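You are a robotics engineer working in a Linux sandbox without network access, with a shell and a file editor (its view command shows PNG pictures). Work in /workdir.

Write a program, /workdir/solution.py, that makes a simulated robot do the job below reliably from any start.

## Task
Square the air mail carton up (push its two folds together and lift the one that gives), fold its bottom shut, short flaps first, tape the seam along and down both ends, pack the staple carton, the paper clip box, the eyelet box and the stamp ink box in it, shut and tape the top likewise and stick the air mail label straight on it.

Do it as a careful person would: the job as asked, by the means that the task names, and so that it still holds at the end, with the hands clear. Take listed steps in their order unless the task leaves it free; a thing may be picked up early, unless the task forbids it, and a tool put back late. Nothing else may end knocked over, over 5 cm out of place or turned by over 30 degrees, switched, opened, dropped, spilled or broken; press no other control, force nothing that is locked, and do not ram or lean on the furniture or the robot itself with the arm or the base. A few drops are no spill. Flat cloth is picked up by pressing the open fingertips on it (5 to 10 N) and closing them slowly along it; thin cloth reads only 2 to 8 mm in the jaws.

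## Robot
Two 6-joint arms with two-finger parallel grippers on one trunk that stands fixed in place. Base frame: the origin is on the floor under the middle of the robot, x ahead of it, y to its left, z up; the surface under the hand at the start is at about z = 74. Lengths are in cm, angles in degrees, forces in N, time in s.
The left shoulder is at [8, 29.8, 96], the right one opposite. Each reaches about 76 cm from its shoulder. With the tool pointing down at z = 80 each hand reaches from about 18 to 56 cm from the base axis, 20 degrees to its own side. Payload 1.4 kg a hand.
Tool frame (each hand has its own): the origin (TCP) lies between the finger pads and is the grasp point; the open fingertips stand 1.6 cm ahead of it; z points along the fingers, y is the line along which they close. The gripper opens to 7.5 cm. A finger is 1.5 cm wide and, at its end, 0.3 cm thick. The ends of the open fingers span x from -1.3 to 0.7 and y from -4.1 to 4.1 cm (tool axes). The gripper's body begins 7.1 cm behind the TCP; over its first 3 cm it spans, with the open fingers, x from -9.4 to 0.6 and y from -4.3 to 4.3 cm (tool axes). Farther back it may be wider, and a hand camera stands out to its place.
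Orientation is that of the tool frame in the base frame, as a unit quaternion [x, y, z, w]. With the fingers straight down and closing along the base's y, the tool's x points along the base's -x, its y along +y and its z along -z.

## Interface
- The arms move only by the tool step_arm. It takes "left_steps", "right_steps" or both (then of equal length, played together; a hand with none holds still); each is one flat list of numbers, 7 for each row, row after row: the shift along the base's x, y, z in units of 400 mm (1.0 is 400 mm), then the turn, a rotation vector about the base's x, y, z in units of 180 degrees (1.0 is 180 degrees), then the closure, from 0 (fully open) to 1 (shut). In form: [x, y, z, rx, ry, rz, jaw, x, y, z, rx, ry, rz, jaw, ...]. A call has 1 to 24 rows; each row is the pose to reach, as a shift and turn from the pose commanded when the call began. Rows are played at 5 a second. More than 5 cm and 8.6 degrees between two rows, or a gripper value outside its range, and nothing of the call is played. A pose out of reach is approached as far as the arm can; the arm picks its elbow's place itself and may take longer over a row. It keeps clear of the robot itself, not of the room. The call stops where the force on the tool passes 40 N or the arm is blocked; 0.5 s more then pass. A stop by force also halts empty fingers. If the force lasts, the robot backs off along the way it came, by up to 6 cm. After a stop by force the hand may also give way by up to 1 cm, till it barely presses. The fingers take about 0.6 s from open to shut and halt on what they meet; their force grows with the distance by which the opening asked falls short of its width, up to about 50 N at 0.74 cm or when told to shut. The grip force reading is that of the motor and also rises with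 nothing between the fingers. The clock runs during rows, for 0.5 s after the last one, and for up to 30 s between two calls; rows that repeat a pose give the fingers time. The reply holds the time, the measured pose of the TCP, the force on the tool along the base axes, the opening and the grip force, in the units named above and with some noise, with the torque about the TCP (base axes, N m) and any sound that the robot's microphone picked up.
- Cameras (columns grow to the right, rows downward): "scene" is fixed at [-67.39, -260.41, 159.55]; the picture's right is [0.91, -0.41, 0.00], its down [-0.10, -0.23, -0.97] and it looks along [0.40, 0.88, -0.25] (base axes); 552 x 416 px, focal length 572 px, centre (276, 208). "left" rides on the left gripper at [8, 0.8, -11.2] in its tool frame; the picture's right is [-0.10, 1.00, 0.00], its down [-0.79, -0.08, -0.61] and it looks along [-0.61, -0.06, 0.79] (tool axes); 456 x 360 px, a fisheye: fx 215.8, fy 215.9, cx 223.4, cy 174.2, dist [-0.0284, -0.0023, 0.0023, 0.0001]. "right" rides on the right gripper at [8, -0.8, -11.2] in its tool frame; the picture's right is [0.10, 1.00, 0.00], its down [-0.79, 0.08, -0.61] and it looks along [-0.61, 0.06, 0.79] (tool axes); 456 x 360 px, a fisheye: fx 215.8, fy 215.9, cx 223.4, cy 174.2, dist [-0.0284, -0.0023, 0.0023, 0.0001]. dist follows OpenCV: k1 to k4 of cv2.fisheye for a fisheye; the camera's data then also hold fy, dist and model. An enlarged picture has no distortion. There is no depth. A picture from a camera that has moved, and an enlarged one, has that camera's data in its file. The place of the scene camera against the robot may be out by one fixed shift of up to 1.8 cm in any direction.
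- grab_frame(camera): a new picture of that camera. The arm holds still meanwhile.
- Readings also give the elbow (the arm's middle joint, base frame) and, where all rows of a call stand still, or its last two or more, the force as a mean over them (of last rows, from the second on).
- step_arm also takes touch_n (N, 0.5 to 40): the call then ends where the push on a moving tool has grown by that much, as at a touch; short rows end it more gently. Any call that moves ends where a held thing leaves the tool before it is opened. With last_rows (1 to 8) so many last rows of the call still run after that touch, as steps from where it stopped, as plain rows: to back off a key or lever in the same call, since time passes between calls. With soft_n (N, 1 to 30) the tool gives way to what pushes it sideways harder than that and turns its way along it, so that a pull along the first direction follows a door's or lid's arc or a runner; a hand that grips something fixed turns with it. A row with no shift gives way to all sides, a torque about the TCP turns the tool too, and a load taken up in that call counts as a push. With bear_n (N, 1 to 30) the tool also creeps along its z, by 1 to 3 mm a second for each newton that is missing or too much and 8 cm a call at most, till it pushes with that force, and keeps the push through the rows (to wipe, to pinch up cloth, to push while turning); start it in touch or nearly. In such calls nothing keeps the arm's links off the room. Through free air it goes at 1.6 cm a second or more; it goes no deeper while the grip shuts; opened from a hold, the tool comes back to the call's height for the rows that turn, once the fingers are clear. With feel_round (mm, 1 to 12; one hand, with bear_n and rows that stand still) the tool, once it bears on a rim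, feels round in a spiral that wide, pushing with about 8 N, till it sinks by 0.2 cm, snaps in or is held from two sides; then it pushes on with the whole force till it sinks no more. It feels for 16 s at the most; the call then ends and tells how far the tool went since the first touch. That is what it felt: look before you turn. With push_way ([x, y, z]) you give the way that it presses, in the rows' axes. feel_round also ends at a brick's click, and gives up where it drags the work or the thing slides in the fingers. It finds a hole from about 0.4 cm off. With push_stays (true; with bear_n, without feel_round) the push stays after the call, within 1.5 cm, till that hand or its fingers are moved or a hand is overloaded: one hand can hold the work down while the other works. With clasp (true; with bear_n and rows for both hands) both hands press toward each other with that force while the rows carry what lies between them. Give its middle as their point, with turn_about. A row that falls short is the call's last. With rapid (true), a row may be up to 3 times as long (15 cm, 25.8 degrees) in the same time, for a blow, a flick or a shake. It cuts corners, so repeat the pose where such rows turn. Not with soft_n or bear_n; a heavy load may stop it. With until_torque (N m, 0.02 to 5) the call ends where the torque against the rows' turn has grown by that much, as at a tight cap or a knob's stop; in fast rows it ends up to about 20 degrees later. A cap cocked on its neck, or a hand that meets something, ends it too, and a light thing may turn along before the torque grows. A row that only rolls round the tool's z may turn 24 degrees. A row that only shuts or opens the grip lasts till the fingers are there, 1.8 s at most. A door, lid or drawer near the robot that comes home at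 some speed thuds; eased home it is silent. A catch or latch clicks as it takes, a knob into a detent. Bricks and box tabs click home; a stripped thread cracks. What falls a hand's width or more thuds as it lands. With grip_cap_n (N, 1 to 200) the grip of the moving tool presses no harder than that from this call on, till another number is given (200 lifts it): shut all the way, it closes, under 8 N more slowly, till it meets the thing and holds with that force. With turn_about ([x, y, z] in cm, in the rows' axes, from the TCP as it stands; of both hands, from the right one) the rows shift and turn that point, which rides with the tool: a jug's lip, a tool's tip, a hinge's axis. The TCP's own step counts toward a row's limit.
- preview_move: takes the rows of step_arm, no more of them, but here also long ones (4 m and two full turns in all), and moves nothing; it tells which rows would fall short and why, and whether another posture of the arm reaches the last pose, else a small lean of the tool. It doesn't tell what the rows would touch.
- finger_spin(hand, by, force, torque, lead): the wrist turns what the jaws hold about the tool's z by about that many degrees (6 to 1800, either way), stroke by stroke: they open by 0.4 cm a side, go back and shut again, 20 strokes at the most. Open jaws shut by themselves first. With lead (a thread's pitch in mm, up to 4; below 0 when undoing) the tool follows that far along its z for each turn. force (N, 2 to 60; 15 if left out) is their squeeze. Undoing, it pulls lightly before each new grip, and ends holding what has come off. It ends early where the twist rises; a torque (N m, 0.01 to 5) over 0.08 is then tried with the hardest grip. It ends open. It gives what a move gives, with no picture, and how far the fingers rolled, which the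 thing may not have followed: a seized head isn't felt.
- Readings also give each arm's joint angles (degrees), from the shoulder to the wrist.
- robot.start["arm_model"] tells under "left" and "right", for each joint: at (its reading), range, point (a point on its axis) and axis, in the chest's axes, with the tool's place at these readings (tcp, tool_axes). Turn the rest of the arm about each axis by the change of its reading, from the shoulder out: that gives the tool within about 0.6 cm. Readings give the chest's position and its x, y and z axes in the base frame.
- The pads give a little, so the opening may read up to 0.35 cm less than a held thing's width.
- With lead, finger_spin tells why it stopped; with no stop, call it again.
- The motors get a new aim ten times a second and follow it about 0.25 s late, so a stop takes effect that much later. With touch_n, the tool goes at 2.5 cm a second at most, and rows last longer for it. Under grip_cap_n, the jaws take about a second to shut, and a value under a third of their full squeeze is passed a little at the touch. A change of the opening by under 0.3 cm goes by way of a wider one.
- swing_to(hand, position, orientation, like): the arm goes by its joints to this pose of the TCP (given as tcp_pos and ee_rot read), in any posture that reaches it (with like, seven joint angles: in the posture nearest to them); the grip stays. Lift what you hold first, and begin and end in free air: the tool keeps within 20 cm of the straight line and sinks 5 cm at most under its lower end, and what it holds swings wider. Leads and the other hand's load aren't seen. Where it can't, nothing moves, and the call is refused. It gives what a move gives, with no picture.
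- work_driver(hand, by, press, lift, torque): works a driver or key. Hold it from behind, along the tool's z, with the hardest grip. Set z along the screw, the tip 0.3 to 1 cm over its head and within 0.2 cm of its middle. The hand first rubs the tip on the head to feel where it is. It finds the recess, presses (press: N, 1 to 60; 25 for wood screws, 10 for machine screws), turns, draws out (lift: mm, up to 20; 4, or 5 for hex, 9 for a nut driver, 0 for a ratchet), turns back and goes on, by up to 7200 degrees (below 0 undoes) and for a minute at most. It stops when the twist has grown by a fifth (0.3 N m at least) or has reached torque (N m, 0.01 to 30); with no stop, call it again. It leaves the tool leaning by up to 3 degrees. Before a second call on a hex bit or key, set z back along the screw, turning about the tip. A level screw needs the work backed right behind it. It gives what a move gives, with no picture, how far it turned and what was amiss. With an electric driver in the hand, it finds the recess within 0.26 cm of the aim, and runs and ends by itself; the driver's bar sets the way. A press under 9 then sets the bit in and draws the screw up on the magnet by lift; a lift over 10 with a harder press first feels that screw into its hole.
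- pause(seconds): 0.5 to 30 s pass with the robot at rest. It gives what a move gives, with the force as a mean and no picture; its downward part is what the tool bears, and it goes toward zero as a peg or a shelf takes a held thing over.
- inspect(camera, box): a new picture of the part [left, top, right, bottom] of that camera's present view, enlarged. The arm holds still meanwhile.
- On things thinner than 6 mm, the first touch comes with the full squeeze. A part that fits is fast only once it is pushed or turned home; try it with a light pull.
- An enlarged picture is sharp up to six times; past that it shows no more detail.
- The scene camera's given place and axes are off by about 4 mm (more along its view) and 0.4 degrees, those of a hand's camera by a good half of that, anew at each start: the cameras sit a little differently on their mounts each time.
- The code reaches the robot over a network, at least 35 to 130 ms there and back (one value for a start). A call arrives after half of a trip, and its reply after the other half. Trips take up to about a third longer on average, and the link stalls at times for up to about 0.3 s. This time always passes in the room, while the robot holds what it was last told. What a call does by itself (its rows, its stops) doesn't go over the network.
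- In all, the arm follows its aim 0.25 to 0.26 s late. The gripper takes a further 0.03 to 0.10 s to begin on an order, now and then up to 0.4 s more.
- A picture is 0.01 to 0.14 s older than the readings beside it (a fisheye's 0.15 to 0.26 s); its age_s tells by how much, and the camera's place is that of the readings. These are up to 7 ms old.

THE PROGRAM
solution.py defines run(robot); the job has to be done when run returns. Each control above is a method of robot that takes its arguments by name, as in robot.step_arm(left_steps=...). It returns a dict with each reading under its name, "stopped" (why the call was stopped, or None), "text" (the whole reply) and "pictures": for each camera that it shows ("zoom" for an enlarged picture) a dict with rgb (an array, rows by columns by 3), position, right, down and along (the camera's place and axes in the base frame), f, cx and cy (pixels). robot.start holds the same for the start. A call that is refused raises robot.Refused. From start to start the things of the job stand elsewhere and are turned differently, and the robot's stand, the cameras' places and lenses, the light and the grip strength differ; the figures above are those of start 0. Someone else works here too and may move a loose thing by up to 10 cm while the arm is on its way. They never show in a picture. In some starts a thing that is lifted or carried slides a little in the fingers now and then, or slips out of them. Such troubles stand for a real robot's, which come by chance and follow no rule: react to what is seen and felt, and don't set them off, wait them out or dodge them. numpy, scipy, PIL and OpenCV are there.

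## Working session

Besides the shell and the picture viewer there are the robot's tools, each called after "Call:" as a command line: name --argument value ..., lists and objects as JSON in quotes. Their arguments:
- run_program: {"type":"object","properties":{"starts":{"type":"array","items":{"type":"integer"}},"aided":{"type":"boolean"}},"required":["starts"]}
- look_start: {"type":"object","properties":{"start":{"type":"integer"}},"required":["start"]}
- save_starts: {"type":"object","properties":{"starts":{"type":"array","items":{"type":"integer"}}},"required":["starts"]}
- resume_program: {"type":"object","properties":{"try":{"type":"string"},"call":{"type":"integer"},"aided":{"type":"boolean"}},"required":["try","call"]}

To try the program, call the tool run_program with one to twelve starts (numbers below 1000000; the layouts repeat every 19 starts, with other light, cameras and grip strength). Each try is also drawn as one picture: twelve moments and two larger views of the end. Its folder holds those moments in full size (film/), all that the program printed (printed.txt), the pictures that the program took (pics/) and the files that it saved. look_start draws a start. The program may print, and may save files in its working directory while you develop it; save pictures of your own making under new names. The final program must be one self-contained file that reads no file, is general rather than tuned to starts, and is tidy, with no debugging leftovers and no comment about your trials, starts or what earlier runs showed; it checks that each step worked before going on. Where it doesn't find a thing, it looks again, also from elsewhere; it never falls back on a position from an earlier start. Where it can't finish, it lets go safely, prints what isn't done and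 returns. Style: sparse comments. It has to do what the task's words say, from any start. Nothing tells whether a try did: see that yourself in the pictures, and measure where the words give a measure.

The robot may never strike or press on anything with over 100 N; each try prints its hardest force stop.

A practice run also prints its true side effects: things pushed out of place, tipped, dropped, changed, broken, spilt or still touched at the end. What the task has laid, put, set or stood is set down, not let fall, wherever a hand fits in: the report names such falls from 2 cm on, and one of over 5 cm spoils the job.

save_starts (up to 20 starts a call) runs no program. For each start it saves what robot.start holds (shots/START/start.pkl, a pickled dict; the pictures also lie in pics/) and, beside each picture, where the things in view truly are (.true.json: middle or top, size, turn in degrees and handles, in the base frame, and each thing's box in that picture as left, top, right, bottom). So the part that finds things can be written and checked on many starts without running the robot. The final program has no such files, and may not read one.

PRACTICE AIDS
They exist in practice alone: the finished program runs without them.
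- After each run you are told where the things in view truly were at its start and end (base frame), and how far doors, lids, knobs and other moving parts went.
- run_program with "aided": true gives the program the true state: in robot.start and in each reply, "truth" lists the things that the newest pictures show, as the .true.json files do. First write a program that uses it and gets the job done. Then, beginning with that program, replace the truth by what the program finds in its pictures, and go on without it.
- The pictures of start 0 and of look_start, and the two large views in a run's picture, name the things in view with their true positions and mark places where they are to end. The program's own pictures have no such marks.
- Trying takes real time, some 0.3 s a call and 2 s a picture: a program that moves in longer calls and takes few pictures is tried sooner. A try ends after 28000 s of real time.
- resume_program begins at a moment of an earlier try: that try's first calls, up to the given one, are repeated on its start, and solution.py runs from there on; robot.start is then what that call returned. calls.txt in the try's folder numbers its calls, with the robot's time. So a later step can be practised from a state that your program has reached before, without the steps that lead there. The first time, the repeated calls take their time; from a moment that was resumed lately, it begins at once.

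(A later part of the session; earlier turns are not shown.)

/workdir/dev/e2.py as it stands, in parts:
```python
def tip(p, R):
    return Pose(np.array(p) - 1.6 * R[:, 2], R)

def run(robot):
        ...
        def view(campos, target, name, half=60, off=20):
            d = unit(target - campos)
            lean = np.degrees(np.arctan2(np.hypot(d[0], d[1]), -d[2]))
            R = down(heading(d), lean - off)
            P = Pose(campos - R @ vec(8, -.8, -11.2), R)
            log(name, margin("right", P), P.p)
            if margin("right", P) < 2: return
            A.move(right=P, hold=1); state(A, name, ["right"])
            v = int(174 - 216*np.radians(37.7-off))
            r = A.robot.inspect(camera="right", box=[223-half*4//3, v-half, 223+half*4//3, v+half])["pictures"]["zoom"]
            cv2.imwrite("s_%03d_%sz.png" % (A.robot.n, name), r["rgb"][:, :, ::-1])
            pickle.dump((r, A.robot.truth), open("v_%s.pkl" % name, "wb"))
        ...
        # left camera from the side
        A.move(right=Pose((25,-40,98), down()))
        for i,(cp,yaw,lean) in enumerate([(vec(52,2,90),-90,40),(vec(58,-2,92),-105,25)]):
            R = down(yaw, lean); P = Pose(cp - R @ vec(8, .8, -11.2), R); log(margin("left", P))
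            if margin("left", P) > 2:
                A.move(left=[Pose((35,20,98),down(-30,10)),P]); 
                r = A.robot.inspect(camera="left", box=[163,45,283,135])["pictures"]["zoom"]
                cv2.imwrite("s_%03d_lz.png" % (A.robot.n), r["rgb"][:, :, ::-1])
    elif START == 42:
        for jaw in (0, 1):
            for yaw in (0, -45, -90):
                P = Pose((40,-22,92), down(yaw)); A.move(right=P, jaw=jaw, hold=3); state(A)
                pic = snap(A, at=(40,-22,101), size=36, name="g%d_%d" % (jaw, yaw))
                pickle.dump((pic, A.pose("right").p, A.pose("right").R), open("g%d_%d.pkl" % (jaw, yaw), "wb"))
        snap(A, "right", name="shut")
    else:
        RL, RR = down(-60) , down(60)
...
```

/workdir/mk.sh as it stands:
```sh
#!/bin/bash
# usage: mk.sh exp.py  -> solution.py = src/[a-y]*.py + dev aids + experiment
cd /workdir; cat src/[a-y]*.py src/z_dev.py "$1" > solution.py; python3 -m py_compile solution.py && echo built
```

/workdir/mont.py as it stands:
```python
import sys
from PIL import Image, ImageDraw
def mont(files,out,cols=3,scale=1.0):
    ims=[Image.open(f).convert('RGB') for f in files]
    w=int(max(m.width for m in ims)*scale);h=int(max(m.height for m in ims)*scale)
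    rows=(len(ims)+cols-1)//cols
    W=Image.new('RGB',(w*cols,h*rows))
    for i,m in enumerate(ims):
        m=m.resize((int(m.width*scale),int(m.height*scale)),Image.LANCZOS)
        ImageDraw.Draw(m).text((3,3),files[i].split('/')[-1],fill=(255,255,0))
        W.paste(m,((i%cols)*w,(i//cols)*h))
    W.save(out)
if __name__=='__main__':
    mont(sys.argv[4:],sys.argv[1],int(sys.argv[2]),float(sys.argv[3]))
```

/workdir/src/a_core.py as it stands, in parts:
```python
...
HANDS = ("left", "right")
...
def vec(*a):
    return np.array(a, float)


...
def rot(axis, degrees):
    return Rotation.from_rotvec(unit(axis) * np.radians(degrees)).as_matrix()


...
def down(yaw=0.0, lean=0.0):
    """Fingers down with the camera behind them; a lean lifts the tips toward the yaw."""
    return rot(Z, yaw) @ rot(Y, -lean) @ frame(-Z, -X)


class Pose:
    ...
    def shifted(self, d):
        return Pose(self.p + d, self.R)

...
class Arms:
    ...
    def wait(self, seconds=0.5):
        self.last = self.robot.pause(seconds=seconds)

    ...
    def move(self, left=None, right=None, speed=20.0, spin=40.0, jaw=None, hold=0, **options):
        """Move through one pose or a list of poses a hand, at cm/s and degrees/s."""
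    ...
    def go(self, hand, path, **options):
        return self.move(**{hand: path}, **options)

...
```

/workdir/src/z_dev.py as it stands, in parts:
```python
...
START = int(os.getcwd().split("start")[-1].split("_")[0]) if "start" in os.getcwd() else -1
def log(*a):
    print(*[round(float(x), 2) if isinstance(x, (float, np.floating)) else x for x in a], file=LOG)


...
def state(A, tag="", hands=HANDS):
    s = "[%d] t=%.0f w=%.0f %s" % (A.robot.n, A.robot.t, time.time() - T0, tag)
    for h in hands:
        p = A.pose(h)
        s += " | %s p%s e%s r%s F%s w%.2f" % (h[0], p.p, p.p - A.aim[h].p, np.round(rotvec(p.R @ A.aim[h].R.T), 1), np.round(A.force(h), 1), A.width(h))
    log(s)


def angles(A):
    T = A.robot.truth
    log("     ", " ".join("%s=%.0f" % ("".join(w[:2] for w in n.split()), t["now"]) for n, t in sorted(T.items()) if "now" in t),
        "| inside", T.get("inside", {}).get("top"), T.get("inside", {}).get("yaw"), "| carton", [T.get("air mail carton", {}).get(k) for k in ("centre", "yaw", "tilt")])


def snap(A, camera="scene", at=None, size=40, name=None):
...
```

Call:
run_program --starts '[4,23,42]' --aided true

```text
start 4: the program crashed; ended at 4 s after 3 calls; force stops 0; side effects: none; picture: runs/005_start4/film.png
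truly, at the start (base frame, cm): staple carton middle [28.8, 49.4, 75.5], turned -51.0 degrees; air mail carton inside top [35.5, 17.0, 81.3], turned -90.0 degrees; paper clip box middle [38.0, 52.9, 75.2], turned 113.0 degrees; eyelet box middle [51.8, 34.5, 75.4], turned 41.0 degrees; stamp ink box middle [52.1, 46.6, 75.7], turned -137.0 degrees; air mail label middle [53.5, -35.0, 81.5], turned -90.0 degrees; air mail carton back bottom flap middle [31.4, 3.0, 75.1], turned to 0.0 degrees (shut 90.0, open 0.0); air mail carton right bottom flap middle [31.8, -0.5, 74.4], turned to -0.0 degrees (shut 90.0, open 0.0); air mail carton back wall middle [40.0, 3.0, 75.1], turned to 178.0 degrees (shut 90.0, open 0.0); air mail carton front bottom flap middle [31.4, 17.0, 74.2], turned to 0.0 degrees (shut 90.0, open 0.0); air mail carton right wall middle [40.0, -0.5, 74.4], turned to 2.0 degrees (shut 90.0, open 0.0); air mail carton left bottom flap middle [31.8, 20.5, 74.8], turned to 0.0 degrees (shut 90.0, open 0.0); air mail carton left wall middle [40.0, 20.5, 74.8], turned to 2.0 degrees (shut 90.0, open 0.0); air mail carton back top flap middle [48.6, 3.0, 75.1], turned to 0.0 degrees (shut 90.0, open 0.0); air mail carton front top flap middle [48.6, 17.0, 74.2], turned to 0.0 degrees (shut 90.0, open 0.0); air mail carton left top flap middle [48.2, 20.5, 74.8], turned to 0.0 degrees (shut 90.0, open 0.0)
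truly, at the end (base frame, cm): staple carton middle [28.8, 49.4, 75.5], turned -51.0 degrees; air mail carton inside top [35.5, 17.0, 81.3], turned -90.0 degrees; paper clip box middle [38.0, 52.9, 75.2], turned 113.0 degrees; eyelet box middle [51.8, 34.5, 75.4], turned 41.0 degrees; stamp ink box middle [52.1, 46.6, 75.7], turned -137.0 degrees; air mail label middle [53.5, -35.0, 81.5], turned -90.0 degrees; blue tape gun middle [39.9, -21.6, 76.9], turned 10.0 degrees; label feeder middle [56.1, -35.0, 77.7], turned -90.0 degrees; air mail carton right top flap middle [48.2, -0.5, 74.4], turned to -0.0 degrees (shut 90.0, open 0.0); air mail carton right wall middle [40.0, -0.5, 74.4], turned to 2.0 degrees (shut 90.0, open 0.0); air mail carton back top flap middle [48.6, 3.0, 75.1], turned to 0.0 degrees (shut 90.0, open 0.0); air mail carton back wall middle [40.0, 3.0, 75.1], turned to 178.0 degrees (shut 90.0, open 0.0); air mail carton right bottom flap middle [31.8, -0.5, 74.4], turned to -0.0 degrees (shut 90.0, open 0.0); air mail carton back bottom flap middle [31.4, 3.0, 75.1], turned to 0.0 degrees (shut 90.0, open 0.0); air mail carton left bottom flap middle [31.8, 20.5, 74.8], turned to 0.0 degrees (shut 90.0, open 0.0); air mail carton front top flap middle [48.6, 17.0, 74.2], turned to 0.0 degrees (shut 90.0, open 0.0)
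truly, parts that move: air mail carton back bottom flap turns from 90 (shut) to 0 (open) degrees: 0 at the start, 0 to 0 on the way, 0 at the end; air mail carton right bottom flap turns from 90 (shut) to 0 (open) degrees: -0 at the start, -0 to -0 on the way, -0 at the end; air mail carton back wall turns from 90 (shut) to 0 (open) degrees: 178 at the start, 178 to 178 on the way, 178 at the end; air mail carton front bottom flap turns from 90 (shut) to 0 (open) degrees: 0 at the start, 0 to 0 on the way, 0 at the end; air mail carton right wall turns from 90 (shut) to 0 (open) degrees: 2 at the start, 2 to 2 on the way, 2 at the end; air mail carton left bottom flap turns from 90 (shut) to 0 (open) degrees: 0 at the start, 0 to 0 on the way, 0 at the end; air mail carton left wall turns from 90 (shut) to 0 (open) degrees: 2 at the start, 2 to 2 on the way, 2 at the end; air mail carton back top flap turns from 90 (shut) to 0 (open) degrees: 0 at the start, 0 to 0 on the way, 0 at the end
Traceback (most recent call last):
  File "solution.py", line 303, in run
    view(vec(36,-22,108), vec(41,-22,77), "top", 90, 5)
    ~~~~^^^^^^^^^^^^^^^^^^^^^^^^^^^^^^^^^^^^^^^^^^^^^^^
  File "solution.py", line 299, in view
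    r = A.robot.inspect(camera="right", box=[223-half*4//3, v-half, 223+half*4//3, v+half])["pictures"]["zoom"]
        ~~~~~~~~~~~~~~~^^^^^^^^^^^^^^^^^^^^^^^^^^^^^^^^^^^^^^^^^^^^^^^^^^^^^^^^^^^^^^^^^^^^
  File "solution.py", line 233, in call
    r = f(**k)
Refused: -40 is not a number from 0 to 360

start 23: the program ran to its end; ended at 39 s after 28 calls; force stops 0; side effects: air carton back is still touched; air carton left is still touched; picture: runs/005_start23/film.png
truly, at the start (base frame, cm): staple carton middle [28.8, 49.4, 75.5], turned -51.0 degrees; air mail carton inside top [35.5, 17.0, 81.3], turned -90.0 degrees; paper clip box middle [38.0, 52.9, 75.2], turned 113.0 degrees; eyelet box middle [51.8, 34.5, 75.4], turned 41.0 degrees; stamp ink box middle [52.1, 46.6, 75.7], turned -137.0 degrees; air mail label middle [53.5, -35.0, 81.5], turned -90.0 degrees; air mail carton back bottom flap middle [31.4, 3.0, 75.1], turned to 0.0 degrees (shut 90.0, open 0.0); air mail carton right bottom flap middle [31.8, -0.5, 74.4], turned to -0.0 degrees (shut 90.0, open 0.0); air mail carton back wall middle [40.0, 3.0, 75.1], turned to 178.0 degrees (shut 90.0, open 0.0); air mail carton left bottom flap middle [31.8, 20.5, 74.8], turned to 0.0 degrees (shut 90.0, open 0.0); air mail carton right wall middle [40.0, -0.5, 74.4], turned to 2.0 degrees (shut 90.0, open 0.0); air mail carton front bottom flap middle [31.4, 17.0, 74.2], turned to 0.0 degrees (shut 90.0, open 0.0); air mail carton left wall middle [40.0, 20.5, 74.8], turned to 2.0 degrees (shut 90.0, open 0.0); air mail carton back top flap middle [48.6, 3.0, 75.1], turned to 0.0 degrees (shut 90.0, open 0.0); air mail carton front top flap middle [48.6, 17.0, 74.2],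 turned to 0.0 degrees (shut 90.0, open 0.0); air mail carton left top flap middle [48.2, 20.5, 74.8], turned to 0.0 degrees (shut 90.0, open 0.0)
truly, at the end (base frame, cm): staple carton middle [28.8, 49.4, 75.5], turned -51.0 degrees; air mail carton inside top [35.4, 23.0, 84.1], turned -91.0 degrees; paper clip box middle [38.0, 52.9, 75.2], turned 113.0 degrees; eyelet box middle [51.9, 37.4, 75.4], turned 17.0 degrees; stamp ink box middle [52.1, 46.6, 75.7], turned -137.0 degrees; air mail label middle [53.5, -35.0, 81.5], turned -90.0 degrees; air mail carton left wall middle [39.9, 24.4, 76.8], turned to 2.4 degrees (shut 90.0, open 0.0); air mail carton right wall middle [39.4, 4.2, 82.5], turned to 2.4 degrees (shut 90.0, open 0.0); air mail carton left top flap middle [48.1, 24.2, 76.8], turned to -0.0 degrees (shut 90.0, open 0.0); air mail carton right top flap middle [47.6, 4.0, 82.5], turned to -0.0 degrees (shut 90.0, open 0.0); air mail carton back wall middle [39.5, 7.7, 82.2], turned to 177.6 degrees (shut 90.0, open 0.0); air mail carton left bottom flap middle [31.7, 24.6, 76.8], turned to 0.0 degrees (shut 90.0, open 0.0); air mail carton right bottom flap middle [31.1, 4.4, 82.5], turned to -0.0 degrees (shut 90.0, open 0.0); air mail carton back top flap middle [48.1, 7.5, 82.2], turned to 0.0 degrees (shut 90.0, open 0.0); air mail carton front bottom flap middle [31.2, 21.1, 77.2], turned to -0.0 degrees (shut 90.0, open 0.0); air mail carton back bottom flap middle [30.8, 8.0, 82.2], turned to 0.0 degrees (shut 90.0, open 0.0)
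truly, parts that move: air mail carton back bottom flap turns from 90 (shut) to 0 (open) degrees: 0 at the start, 0 to 0 on the way, 0 at the end; air mail carton right bottom flap turns from 90 (shut) to 0 (open) degrees: -0 at the start, -0 to -0 on the way, -0 at the end; air mail carton back wall turns from 90 (shut) to 0 (open) degrees: 178 at the start, 177.6 to 178 on the way, 177.6 at the end; air mail carton left bottom flap turns from 90 (shut) to 0 (open) degrees: 0 at the start, 0 to 0 on the way, 0 at the end; air mail carton right wall turns from 90 (shut) to 0 (open) degrees: 2 at the start, 2 to 2.4 on the way, 2.4 at the end; air mail carton front bottom flap turns from 90 (shut) to 0 (open) degrees: 0 at the start, 0 to 0 on the way, -0 at the end; air mail carton left wall turns from 90 (shut) to 0 (open) degrees: 2 at the start, 2 to 2.4 on the way, 2.4 at the end; air mail carton back top flap turns from 90 (shut) to 0 (open) degrees: 0 at the start, 0 to 0 on the way, 0 at the end

start 42: the program ran to its end; ended at 17 s after 13 calls; force stops 0; side effects: none; picture: runs/005_start42/film.png
truly, at the start (base frame, cm): staple carton middle [28.8, 49.4, 75.5], turned -51.0 degrees; air mail carton inside top [35.5, 17.0, 81.3], turned -90.0 degrees; paper clip box middle [38.0, 52.9, 75.2], turned 113.0 degrees; eyelet box middle [51.8, 34.5, 75.4], turned 41.0 degrees; stamp ink box middle [52.1, 46.6, 75.7], turned -137.0 degrees; air mail label middle [53.5, -35.0, 81.5], turned -90.0 degrees; air mail carton back bottom flap middle [31.4, 3.0, 75.1], turned to 0.0 degrees (shut 90.0, open 0.0); air mail carton right bottom flap middle [31.8, -0.5, 74.4], turned to -0.0 degrees (shut 90.0, open 0.0); air mail carton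 back wall middle [40.0, 3.0, 75.1], turned to 178.0 degrees (shut 90.0, open 0.0); air mail carton left bottom flap middle [31.8, 20.5, 74.8], turned to 0.0 degrees (shut 90.0, open 0.0); air mail carton right wall middle [40.0, -0.5, 74.4], turned to 2.0 degrees (shut 90.0, open 0.0); air mail carton left wall middle [40.0, 20.5, 74.8], turned to 2.0 degrees (shut 90.0, open 0.0); air mail carton front bottom flap middle [31.4, 17.0, 74.2], turned to 0.0 degrees (shut 90.0, open 0.0); air mail carton left top flap middle [48.2, 20.5, 74.8], turned to 0.0 degrees (shut 90.0, open 0.0); air mail carton back top flap middle [48.6, 3.0, 75.1], turned to 0.0 degrees (shut 90.0, open 0.0); blue tape gun middle [39.9, -21.6, 76.9], turned 10.0 degrees
truly, at the end (base frame, cm): staple carton middle [28.8, 49.4, 75.5], turned -51.0 degrees; air mail carton inside top [35.5, 17.0, 81.3], turned -90.0 degrees; paper clip box middle [38.0, 52.9, 75.2], turned 113.0 degrees; eyelet box middle [51.8, 34.5, 75.4], turned 41.0 degrees; stamp ink box middle [52.1, 46.6, 75.7], turned -137.0 degrees; air mail label middle [53.5, -35.0, 81.5], turned -90.0 degrees; blue tape gun middle [39.9, -21.6, 76.9], turned 10.0 degrees; air mail carton left bottom flap middle [31.8, 20.5, 74.8], turned to 0.0 degrees (shut 90.0, open 0.0); label feeder middle [56.1, -35.0, 77.7], turned -90.0 degrees; air mail carton left wall middle [40.0, 20.5, 74.8], turned to 2.0 degrees (shut 90.0, open 0.0); air mail carton front bottom flap middle [31.4, 17.0, 74.2], turned to 0.0 degrees (shut 90.0, open 0.0); air mail carton right wall middle [40.0, -0.5, 74.4], turned to 2.0 degrees (shut 90.0, open 0.0); air mail carton right top flap middle [48.2, -0.5, 74.4], turned to -0.0 degrees (shut 90.0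, open 0.0); air mail carton right bottom flap middle [31.8, -0.5, 74.4], turned to -0.0 degrees (shut 90.0, open 0.0); air mail carton left top flap middle [48.2, 20.5, 74.8], turned to 0.0 degrees (shut 90.0, open 0.0); air mail carton back wall middle [40.0, 3.0, 75.1], turned to 178.0 degrees (shut 90.0, open 0.0)
truly, parts that move: air mail carton back bottom flap turns from 90 (shut) to 0 (open) degrees: 0 at the start, 0 to 0 on the way, 0 at the end; air mail carton right bottom flap turns from 90 (shut) to 0 (open) degrees: -0 at the start, -0 to -0 on the way, -0 at the end; air mail carton back wall turns from 90 (shut) to 0 (open) degrees: 178 at the start, 178 to 178 on the way, 178 at the end; air mail carton left bottom flap turns from 90 (shut) to 0 (open) degrees: 0 at the start, 0 to 0 on the way, 0 at the end; air mail carton right wall turns from 90 (shut) to 0 (open) degrees: 2 at the start, 2 to 2 on the way, 2 at the end; air mail carton left wall turns from 90 (shut) to 0 (open) degrees: 2 at the start, 2 to 2 on the way, 2 at the end; air mail carton front bottom flap turns from 90 (shut) to 0 (open) degrees: 0 at the start, 0 to 0 on the way, 0 at the end; air mail carton left top flap turns from 90 (shut) to 0 (open) degrees: 0 at the start, 0 to 0 on the way, 0 at the end
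```

```bash
cd /workdir; cat runs/005*/log.txt | cut -c1-260; python3 mont.py pics/m.png 3 1.2 runs/005*t4/s_*z.png;  python3 mont.py pics/m2.png 3 1 runs/005*t23/s_*.png; python3 mont.py pics/m3.png 3 1 runs/005*t42/s_*.png
```

```text
   [3 step_arm] STOP stopped in row 10 (left hand): the force on the tool changed by as much as was asked; the commanded pose now lies on the row's line, as far along as t
[3] t=6 w=7 table | l p[40.42 30.36 75.55] e[ 0.42  0.08 -0.  ] r[ 0.5 -0.6  0. ] F[-0.4 -0.6  0.7] w0.00
   [5 step_arm] STOP stopped in row 10 (right hand): the force on the tool changed by as much as was asked; the commanded pose now lies on the row's line, as far along as 
[5] t=9 w=11 table | r p[ 40.59 -10.52  75.65] e[ 0.59  0.16 -0.  ] r[-0.4 -1.3 -0.6] F[0.6 0.2 1.5] w0.00
      batofl=0 bawa=178 frbofl=0 frtofl=0 lebofl=0 letofl=0 lewa=2 ribofl=-0 riwa=2 | inside [35.5, 17.0, 81.3] -90.0 | carton [None, None, None]
[8] t=12 w=15  | l p[40.48 29.71 75.55] e[ 0.48  1.43 -0.15] r[ 2.3 -0.6  0.3] F[0.9 3.1 3.2] w0.00 | r p[ 40.61 -10.55  75.67] e[ 0.61  0.13 -0.13] r[-0.4 -1.3 -0.6] F[ 0.2  0.7 -0.3] w0.00
[9] t=14 w=19  | l p[40.43 28.86 75.56] e[ 0.43  0.58 -0.14] r[ 1.2 -0.6 -0.2] F[2.1 0.5 1.3] w0.00 | r p[40.53 -6.77 76.03] e[ 0.53 -0.09  0.23] r[-0.3 -1.4 -0.5] F[-1.4 -0.2 -0.4] w0.00
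      batofl=0 bawa=178 frbofl=0 frtofl=0 lebofl=0 letofl=0 lewa=2 ribofl=-0 riwa=2 | inside [35.5, 18.1, 81.3] -90.0 | carton [None, None, None]
      batofl=0 bawa=178 frbofl=0 frtofl=0 lebofl=0 letofl=0 lewa=2 ribofl=-0 riwa=2 | inside [35.5, 18.1, 81.3] -90.0 | carton [None, None, None]
[11] t=16 w=23 10 | l p[40.43 28.86 75.56] e[ 0.43  0.58 -0.14] r[ 1.3 -0.6 -0.2] F[1.2 1.1 0.5] w0.00 | r p[40.09 -6.57 76.95] e[ 0.09 -0.58 -1.29] r[-1.5  0.1 -0.6] F[-1.6 -1.  -1.1] w0.00
      batofl=0 bawa=178 frbofl=0 frtofl=0 lebofl=0 letofl=0 lewa=2 ribofl=-0 riwa=2 | inside [35.5, 18.2, 81.5] -90.0 | carton [None, None, None]
[13] t=17 w=26 25 | l p[40.43 28.87 75.56] e[ 0.43  0.59 -0.14] r[ 1.3 -0.6 -0.2] F[1.3 1.9 1.7] w0.00 | r p[40.01 -6.09 80.1 ] e[ 0.01 -1.84 -1.39] r[-4.   0.8 -0.6] F[-1.3 -4.  -0.2] w0.00
      batofl=0 bawa=178 frbofl=0 frtofl=0 lebofl=0 letofl=0 lewa=2 ribofl=-0 ritofl=-0 riwa=2 | inside [35.4, 18.9, 82.4] -90.0 | carton [None, None, None]
[15] t=19 w=31 50 | l p[40.42 29.07 75.54] e[ 0.42  0.79 -0.16] r[ 2.  -0.6 -0.2] F[0.9 2.4 2.8] w0.00 | r p[39.89 -4.41 85.1 ] e[-0.11 -4.5  -0.24] r[-8.8  0.8 -0.2] F[ -3.2 -10.1  -0.3] w0.00
      batofl=0 bawa=178 frbofl=-0 frtofl=0 lebofl=0 letofl=0 lewa=2 ribofl=-0 ritofl=-0 riwa=2 | inside [35.5, 20.4, 83.7] -91.0 | carton [None, None, None]
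   [17 step_arm] right hand out of reach, approached as far as the arm can: row 9 (row 9: joint 4 at its end (1 is at the shoulder); short by 0.7 cm and 1.0 degrees)
[17] t=22 w=37 90 | l p[40.33 31.94 75.52] e[ 0.33  3.66 -0.18] r[ 8.3 -0.3  0.9] F[ 0.  10.1  0.4] w0.00 | r p[44.66  0.14 87.66] e[0. 0. 0.] r[0. 0. 0.] F[  0.3 -13.    2.9] w0.00
      batofl=0 bawa=178 frtofl=-0 lebofl=0 letofl=-0 lewa=2 ribofl=-0 ritofl=-0 riwa=2 | inside [36.7, 23.4, 84.2] -81.0 | carton [[41.4, 21.9, 77.4], -81.0, 18]
[19] t=23 w=40  | l p[40.32 31.96 75.52] e[ 0.32  3.68 -0.18] r[ 8.3 -0.3  0.8] F[0.4 8.9 1.1] w0.00 | r p[44.65  0.16 87.67] e[-0.01  0.02  0.01] r[-0.   0.   0.1] F[  0.  -13.1   2.3] w0.00
      batofl=0 bawa=178 frtofl=-0 lebofl=0 letofl=-0 lewa=2 ribofl=-0 ritofl=-0 riwa=2 | inside [36.6, 23.4, 84.2] -81.0 | carton [[41.4, 21.9, 77.4], -81.0, 18]
      batofl=0 bawa=178 frtofl=-0 lebofl=0 letofl=-0 lewa=2 ribofl=-0 ritofl=-0 riwa=2 | inside [35.5, 23.0, 84.0] -90.0 | carton [[39.9, 20.9, 77.1], -90.0, 16]
   [22 step_arm] right hand out of reach, approached as far as the arm can: row 7 (row 7: joint 4 at its end (1 is at the shoulder); short by 0.8 cm and 0.0 degrees)
[22] t=27 w=47  | l p[40.27 33.06 75.52] e[ 0.27  4.78 -0.18] r[10.8 -0.3  0.9] F[ 0.5 10.7  0. ] w0.00 | r p[44.9   1.09 86.73] e[0. 0. 0.] r[0. 0. 0.] F[  1.3 -12.6   2.5] w0.00
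      batofl=0 bawa=178 frtofl=-0 lebofl=0 letofl=-0 lewa=2 ribofl=-0 ritofl=-0 riwa=2 | inside [36.7, 24.3, 84.0] -81.0 | carton [[41.4, 23.0, 77.1], -81.0, 16]
      batofl=0 bawa=178 frtofl=-0 lebofl=0 letofl=-0 lewa=2 ribofl=-0 ritofl=-0 riwa=2 | inside [35.4, 22.7, 84.1] -91.0 | carton [[39.8, 20.6, 77.2], -91.0, 17]
   [25 step_arm] right hand out of reach, approached as far as the arm can: row 8 (row 8: joint 4 at its end (1 is at the shoulder); short by 0.9 cm and 0.0 degrees)
[25] t=31 w=56  | l p[40.31 33.4  75.53] e[ 0.31  5.12 -0.17] r[11.5 -0.4  1.2] F[-0.1 12.  -0.9] w0.00 | r p[44.57  1.24 85.92] e[0. 0. 0.] r[0. 0. 0.] F[  2.2 -13.9   2.8] w0.00
      batofl=0 bawa=178 frtofl=-0 lebofl=0 letofl=-0 lewa=2 ribofl=-0 ritofl=-0 riwa=2 | inside [36.7, 24.5, 83.8] -82.0 | carton [[41.3, 23.3, 76.9], -82.0, 15]
      batofl=0 bawa=178 frbofl=-0 frtofl=-0 lebofl=0 letofl=-0 lewa=2 ribofl=-0 ritofl=-0 riwa=2 | inside [35.4, 23.1, 84.1] -91.0 | carton [None, None, None]
      batofl=0 bawa=178 frbofl=-0 frtofl=-0 lebofl=0 letofl=-0 lewa=2 ribofl=-0 ritofl=-0 riwa=2 | inside [35.4, 23.0, 84.1] -91.0 | carton [None, None, None]
top 5.94 [ 44.79 -21.2   97.41]
[2] t=4 w=5 top | r p[ 44.62 -21.    97.83] e[-0.17  0.2   0.42] r[-0.2 -0.4 -0.4] F[-2.4 -1.2 -1.5] w7.50
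[1] t=3 w=3  | l p[31.53 33.07 95.58] e[ 0.01 -0.03  0.  ] r[-0.1  0.1 -0.1] F[0.2 0.  0. ] w7.50 | r p[ 39.46 -22.53  92.  ] e[-0.54 -0.53  0.  ] r[-0.2  0.3 -0. ] F[-1.5 -0.5 -0.7] w7.50
[3] t=5 w=7  | l p[31.53 33.07 95.58] e[ 0.01 -0.03  0.  ] r[-0.1  0.1 -0.1] F[ 0.1 -0.2 -0.1] w7.50 | r p[ 40.02 -22.03  91.7 ] e[ 0.02 -0.03 -0.3 ] r[-0.2  0.6  0.5] F[2.  0.7 0.1] w7.50
[5] t=8 w=10  | l p[31.53 33.07 95.58] e[ 0.01 -0.03  0.  ] r[-0.1  0.1 -0.1] F[ 0.   0.2 -0.2] w7.50 | r p[ 39.93 -21.97  91.72] e[-0.07  0.03 -0.28] r[-0.1  0.4  0.5] F[ 1.9  0.1 -0.1] w7.50
[7] t=12 w=16  | l p[31.53 33.08 95.58] e[ 0.01 -0.02  0.  ] r[-0.1  0.1 -0.1] F[0.2 0.  0.1] w7.50 | r p[ 39.82 -22.1   92.08] e[-0.18 -0.1   0.08] r[ 0.1 -0.3 -0.5] F[-2.  -0.6 -0.6] w0.00
[9] t=14 w=20  | l p[31.53 33.08 95.58] e[ 0.01 -0.02  0.  ] r[-0.1  0.1 -0.1] F[ 0.1 -0.4 -0.2] w7.50 | r p[ 39.93 -21.94  91.78] e[-0.07  0.06 -0.22] r[-0.1  0.8  0.4] F[1.3 0.5 0.2] w0.00
[11] t=17 w=24  | l p[31.53 33.08 95.58] e[ 0.01 -0.02  0.  ] r[-0.1  0.1 -0.1] F[-0.  -0.1 -0.2] w7.50 | r p[ 39.99 -21.96  91.7 ] e[-0.01  0.04 -0.3 ] r[-0.2  0.5  0.6] F[ 1.8  0.6 -0.3] w0.00Traceback (most recent call last):
  File "/workdir/mont.py", line 14, in <module>
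    mont(sys.argv[4:],sys.argv[1],int(sys.argv[2]),float(sys.argv[3]))
    ~~~~^^^^^^^^^^^^^^^^^^^^^^^^^^^^^^^^^^^^^^^^^^^^^^^^^^^^^^^^^^^^^^
  File "/workdir/mont.py", line 4, in mont
    ims=[Image.open(f).convert('RGB') for f in files]
         ~~~~~~~~~~^^^
    fp = builtins.open(filename, "rb")
FileNotFoundError: [Errno 2] No such file or directory: 'runs/005*t4/s_*z.png'
```

View /workdir/pics/m.png

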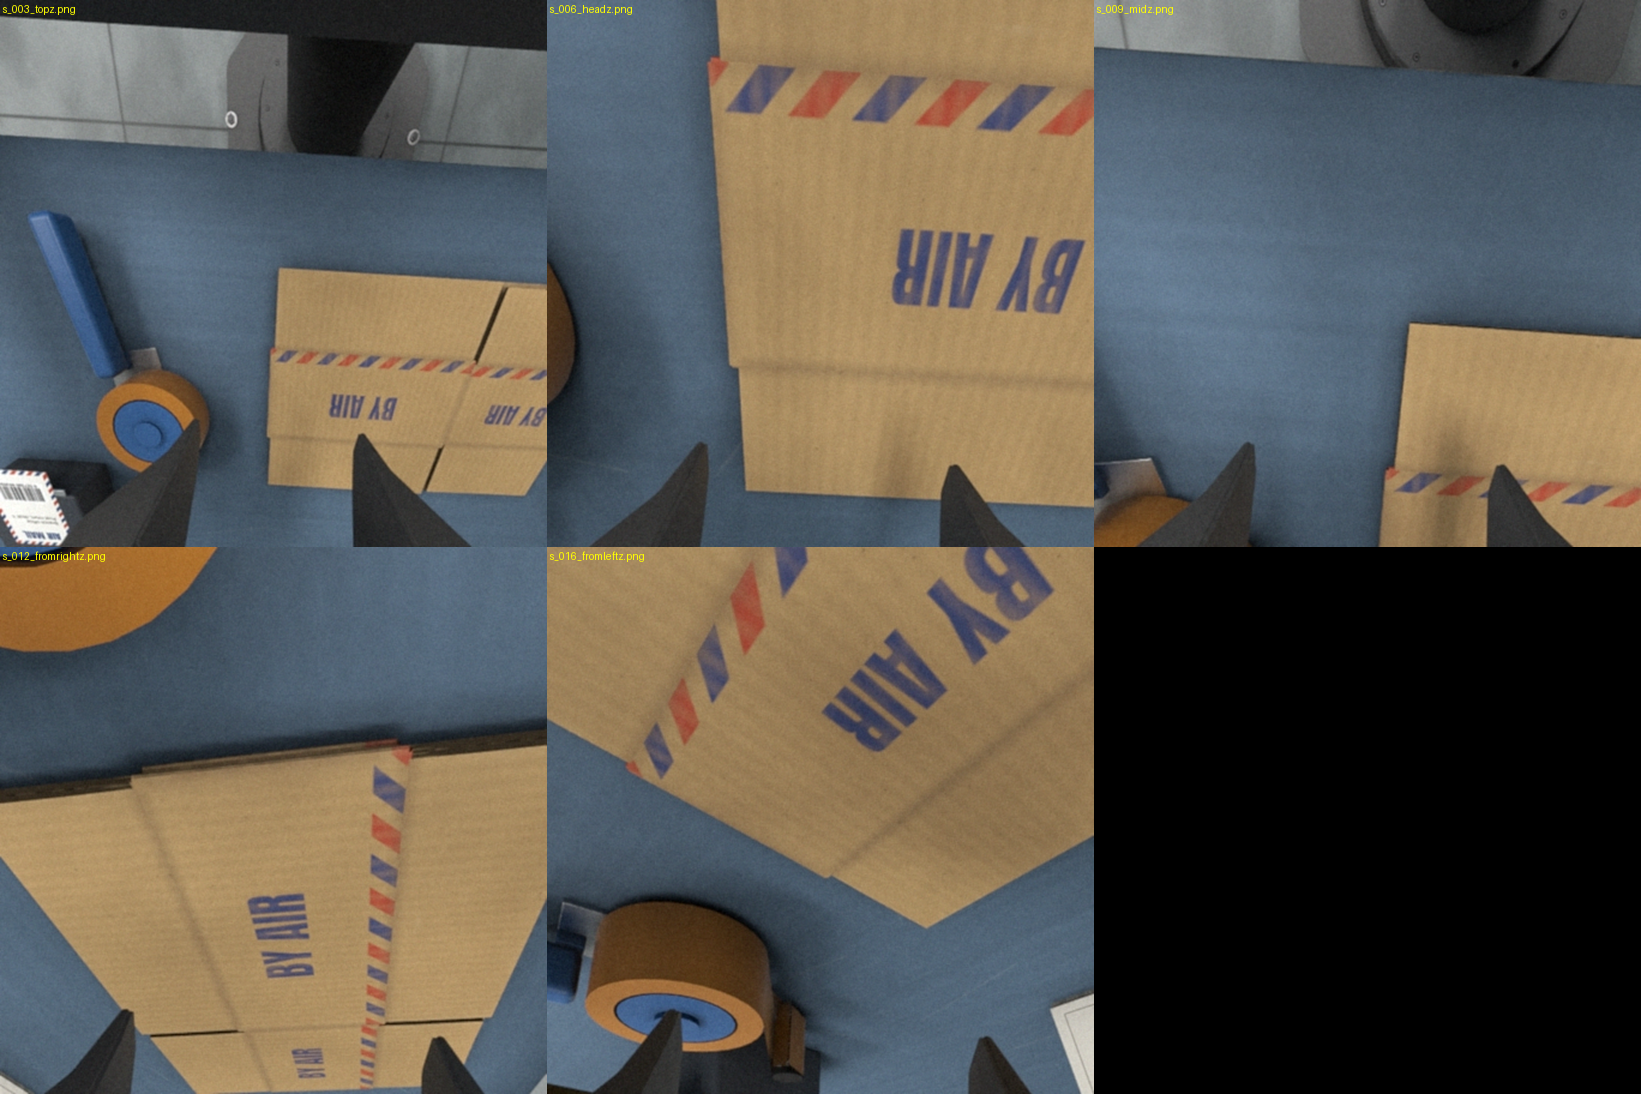

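View /workdir/pics/m2.png

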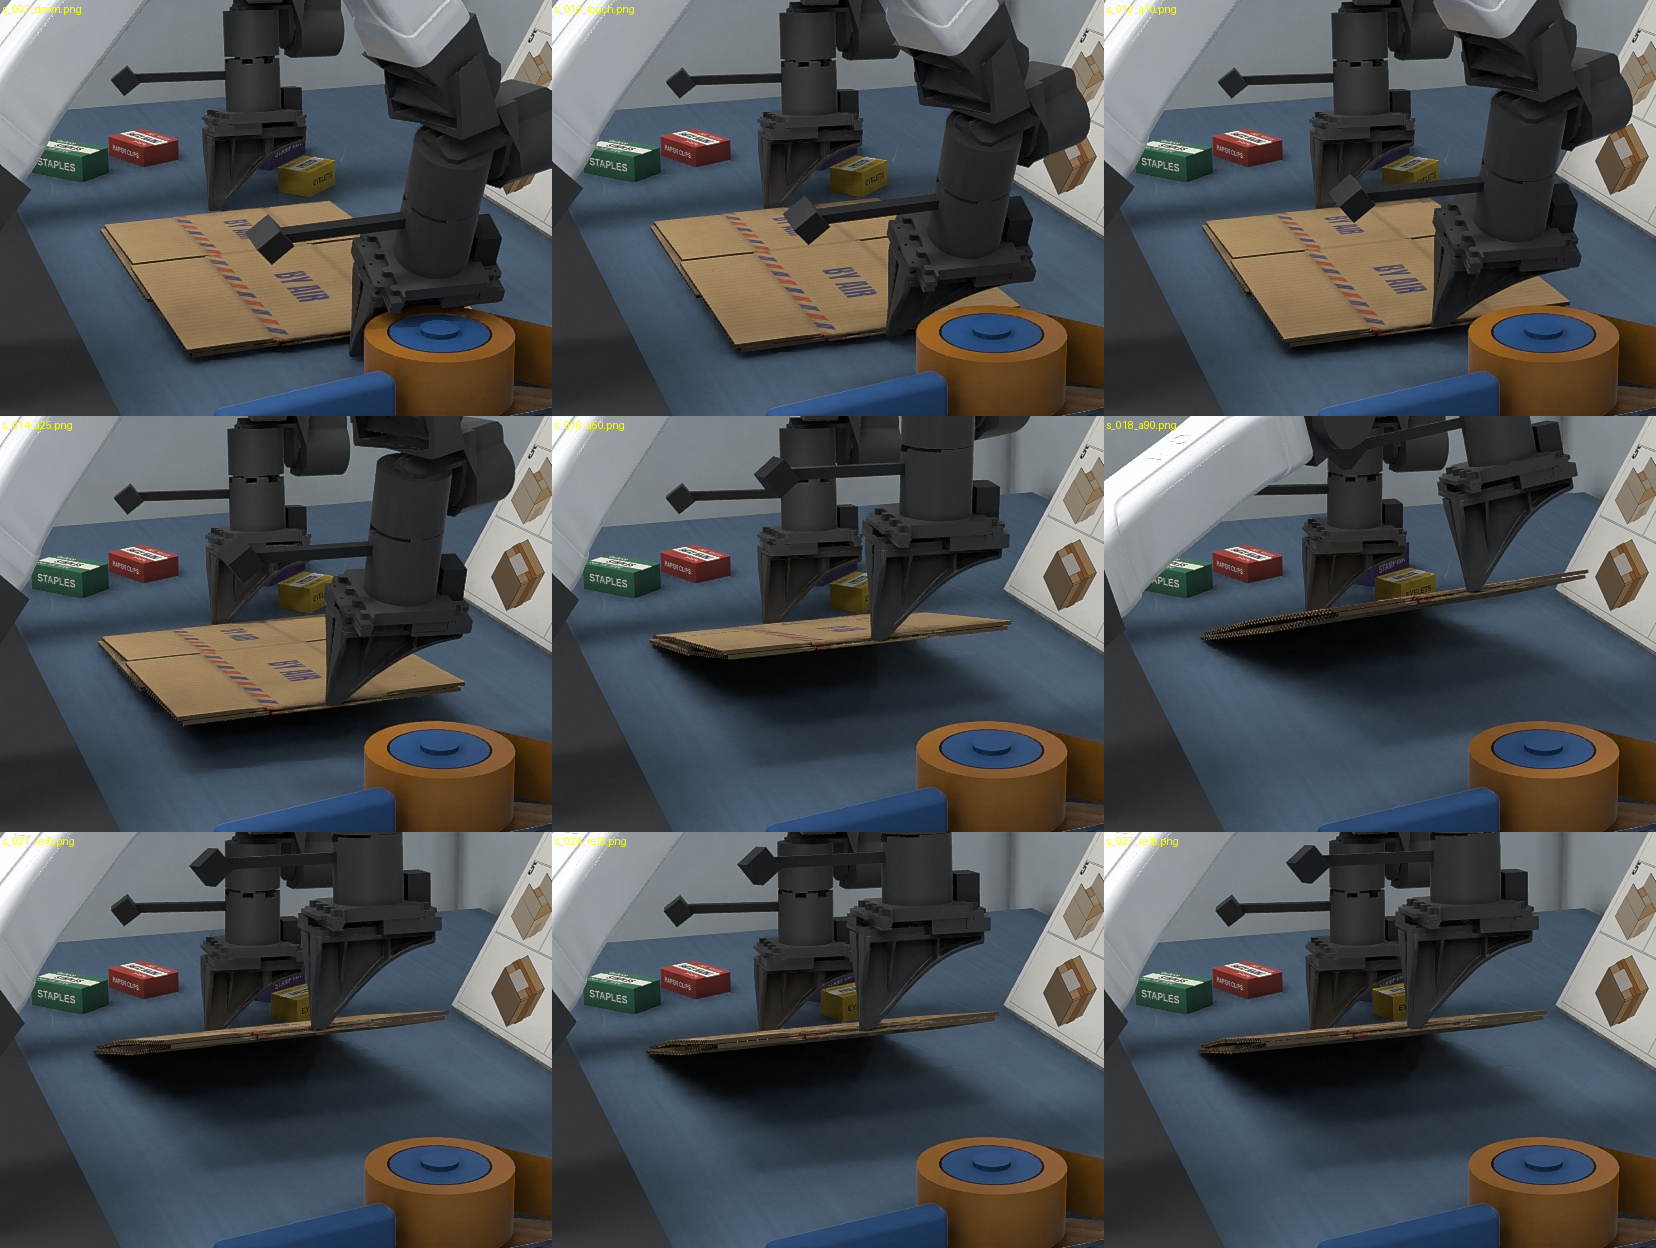

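View /workdir/pics/m3.png

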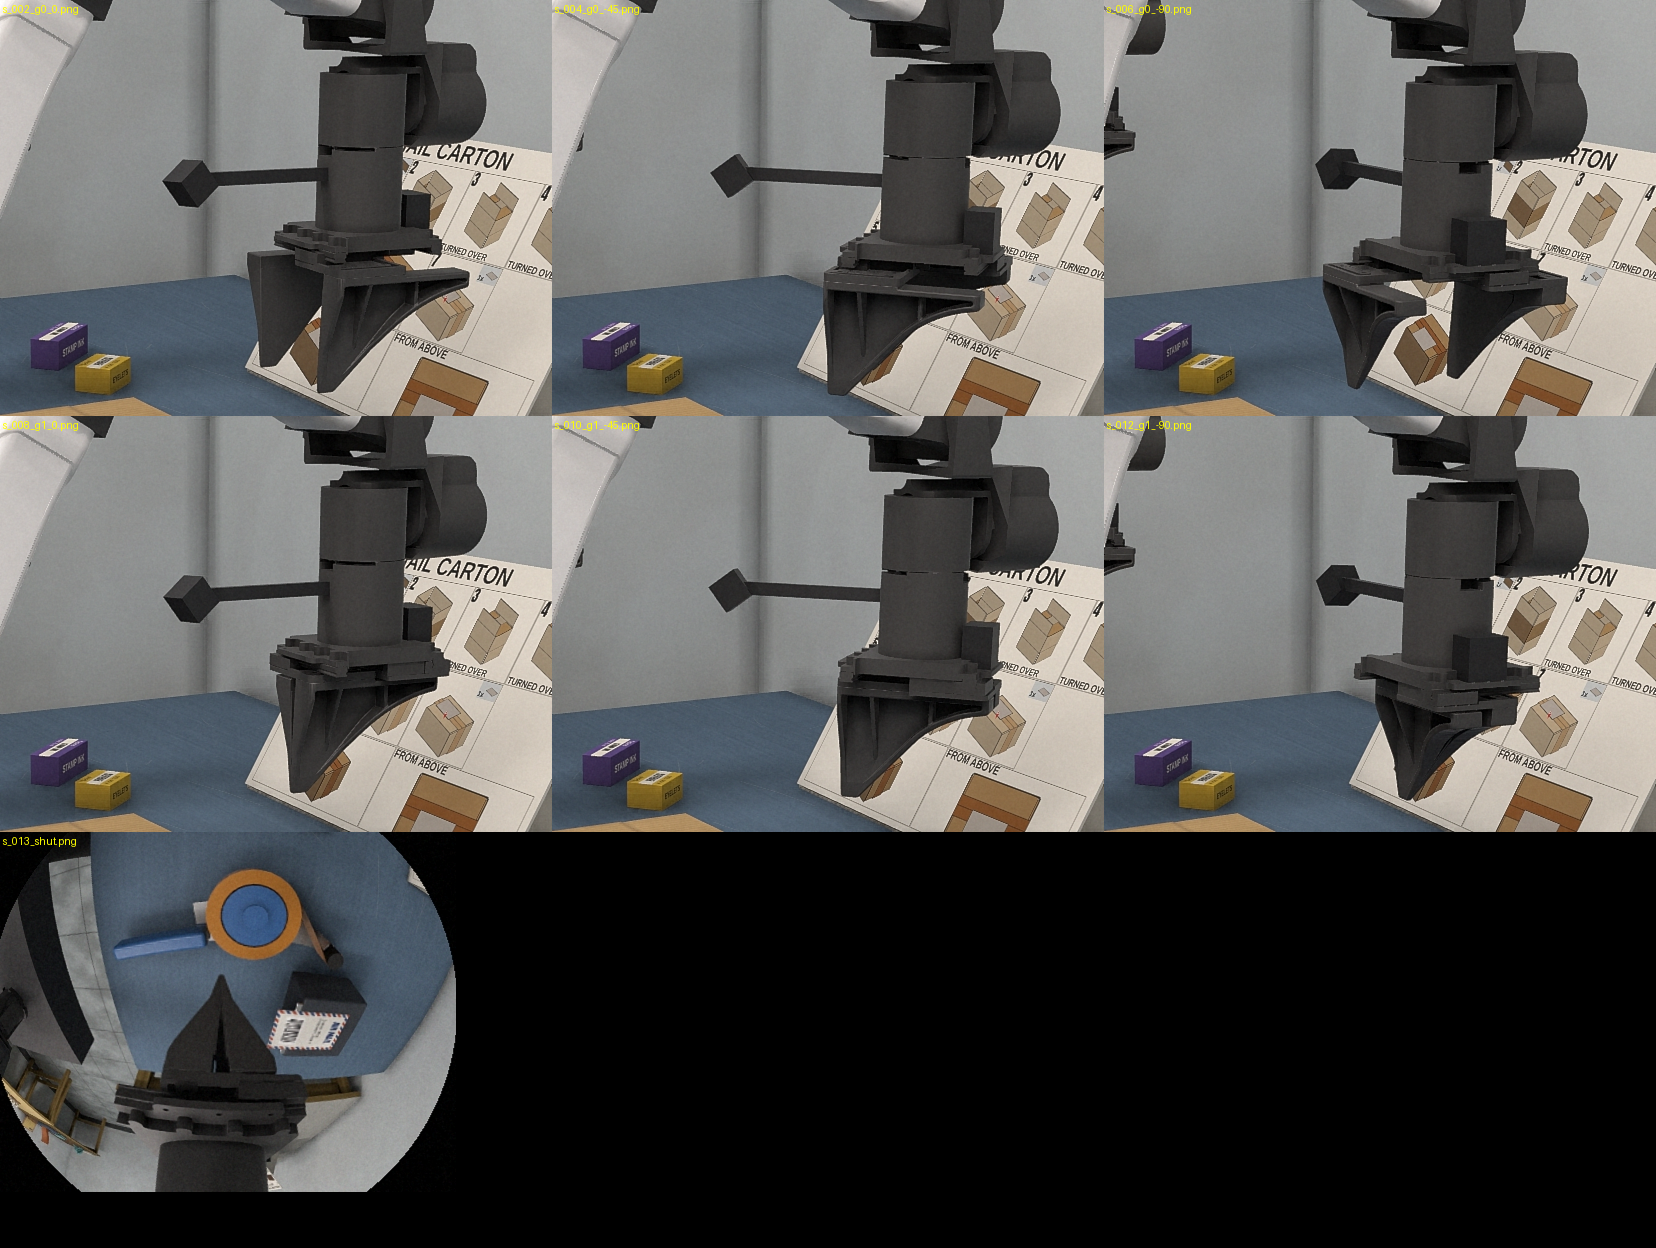

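```bash
cd /workdir; python3 - <<'E'
s=open('dev/e2.py').read()
a=s.index('    elif START == 42:')
s=s[:a].replace('v = int(174 - 216*np.radians(37.7-off))','v = max(half, int(174 - 216*np.radians(37.7-off)))')+'''    else:
        t = {23: 35, 42: 50}[START]
        RL, RR = rot(X, -t) @ down(0), rot(X, t) @ down(0)
        # slide the carton away from the gun first
        A.move(left=tip((40,36,90), RL), right=tip((40,-9.5,90), down()), jaw=1)
        A.go("right", tip((40,-9.5,77), down()))
        A.go("right", A.aim["right"].shifted(-5*Z), touch_n=4, speed=2.5)
        A.go("right", A.aim["right"].shifted(.5*Z))
        A.go("right", A.aim["right"].shifted(5*Y), speed=5); angles(A)
        y0 = A.robot.truth["inside"]["top"][1] - 17
        A.move(left=tip((40,29+y0,78), RL), right=tip((40,-9+y0,78), RR))
        for h in HANDS:
            A.go(h, A.aim[h].shifted(-5*Z), touch_n=4, speed=2.5); state(A, "table", [h])
            A.go(h, A.aim[h].shifted((.15 if h == "left" else .6)*Z))
        c = vec(40,13,80)
        snap(A, at=c, size=50, name="down"); angles(A)
        for i in range(8):
            A.move(left=A.aim["left"].shifted(-1.2*Y), right=A.aim["right"].shifted(1.2*Y), speed=2.5, hold=2); state(A); angles(A)
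            if A.robot.truth["left wall"]["now"] > 8: break
        snap(A, at=c, size=50, name="pushed")
        hinge = A.robot.truth["right wall"]["pivot"]; a0 = A.robot.truth["right wall"]["now"]; log(hinge)
        def at(a, r):
            return tip(hinge + r*vec(0,-np.cos(np.radians(a)), np.sin(np.radians(a))), RR)
        last = a0
        for a in (50, 70, 90):
            if a < last: continue
            A.go("right", [at(b, 13) for b in np.linspace(last, a, 5)[1:]], speed=5); last = a
            state(A, str(a)); snap(A, at=c, size=50, name="a%d" % a); angles(A)
        P = A.aim["right"]
        for dy in (0, 4, 8):
            A.go("right", P.shifted(vec(0, dy, -dy*.5)), speed=5); state(A); angles(A)
            A.go("right", P.shifted(-7*Y-2*Z), speed=5); snap(A, at=c, size=50, name="rel%d" % dy); angles(A)
        A.wait(5); angles(A)
'''
open('dev/e3.py','w').write(s)
E
./mk.sh dev/e3.py
```

```text
built
```

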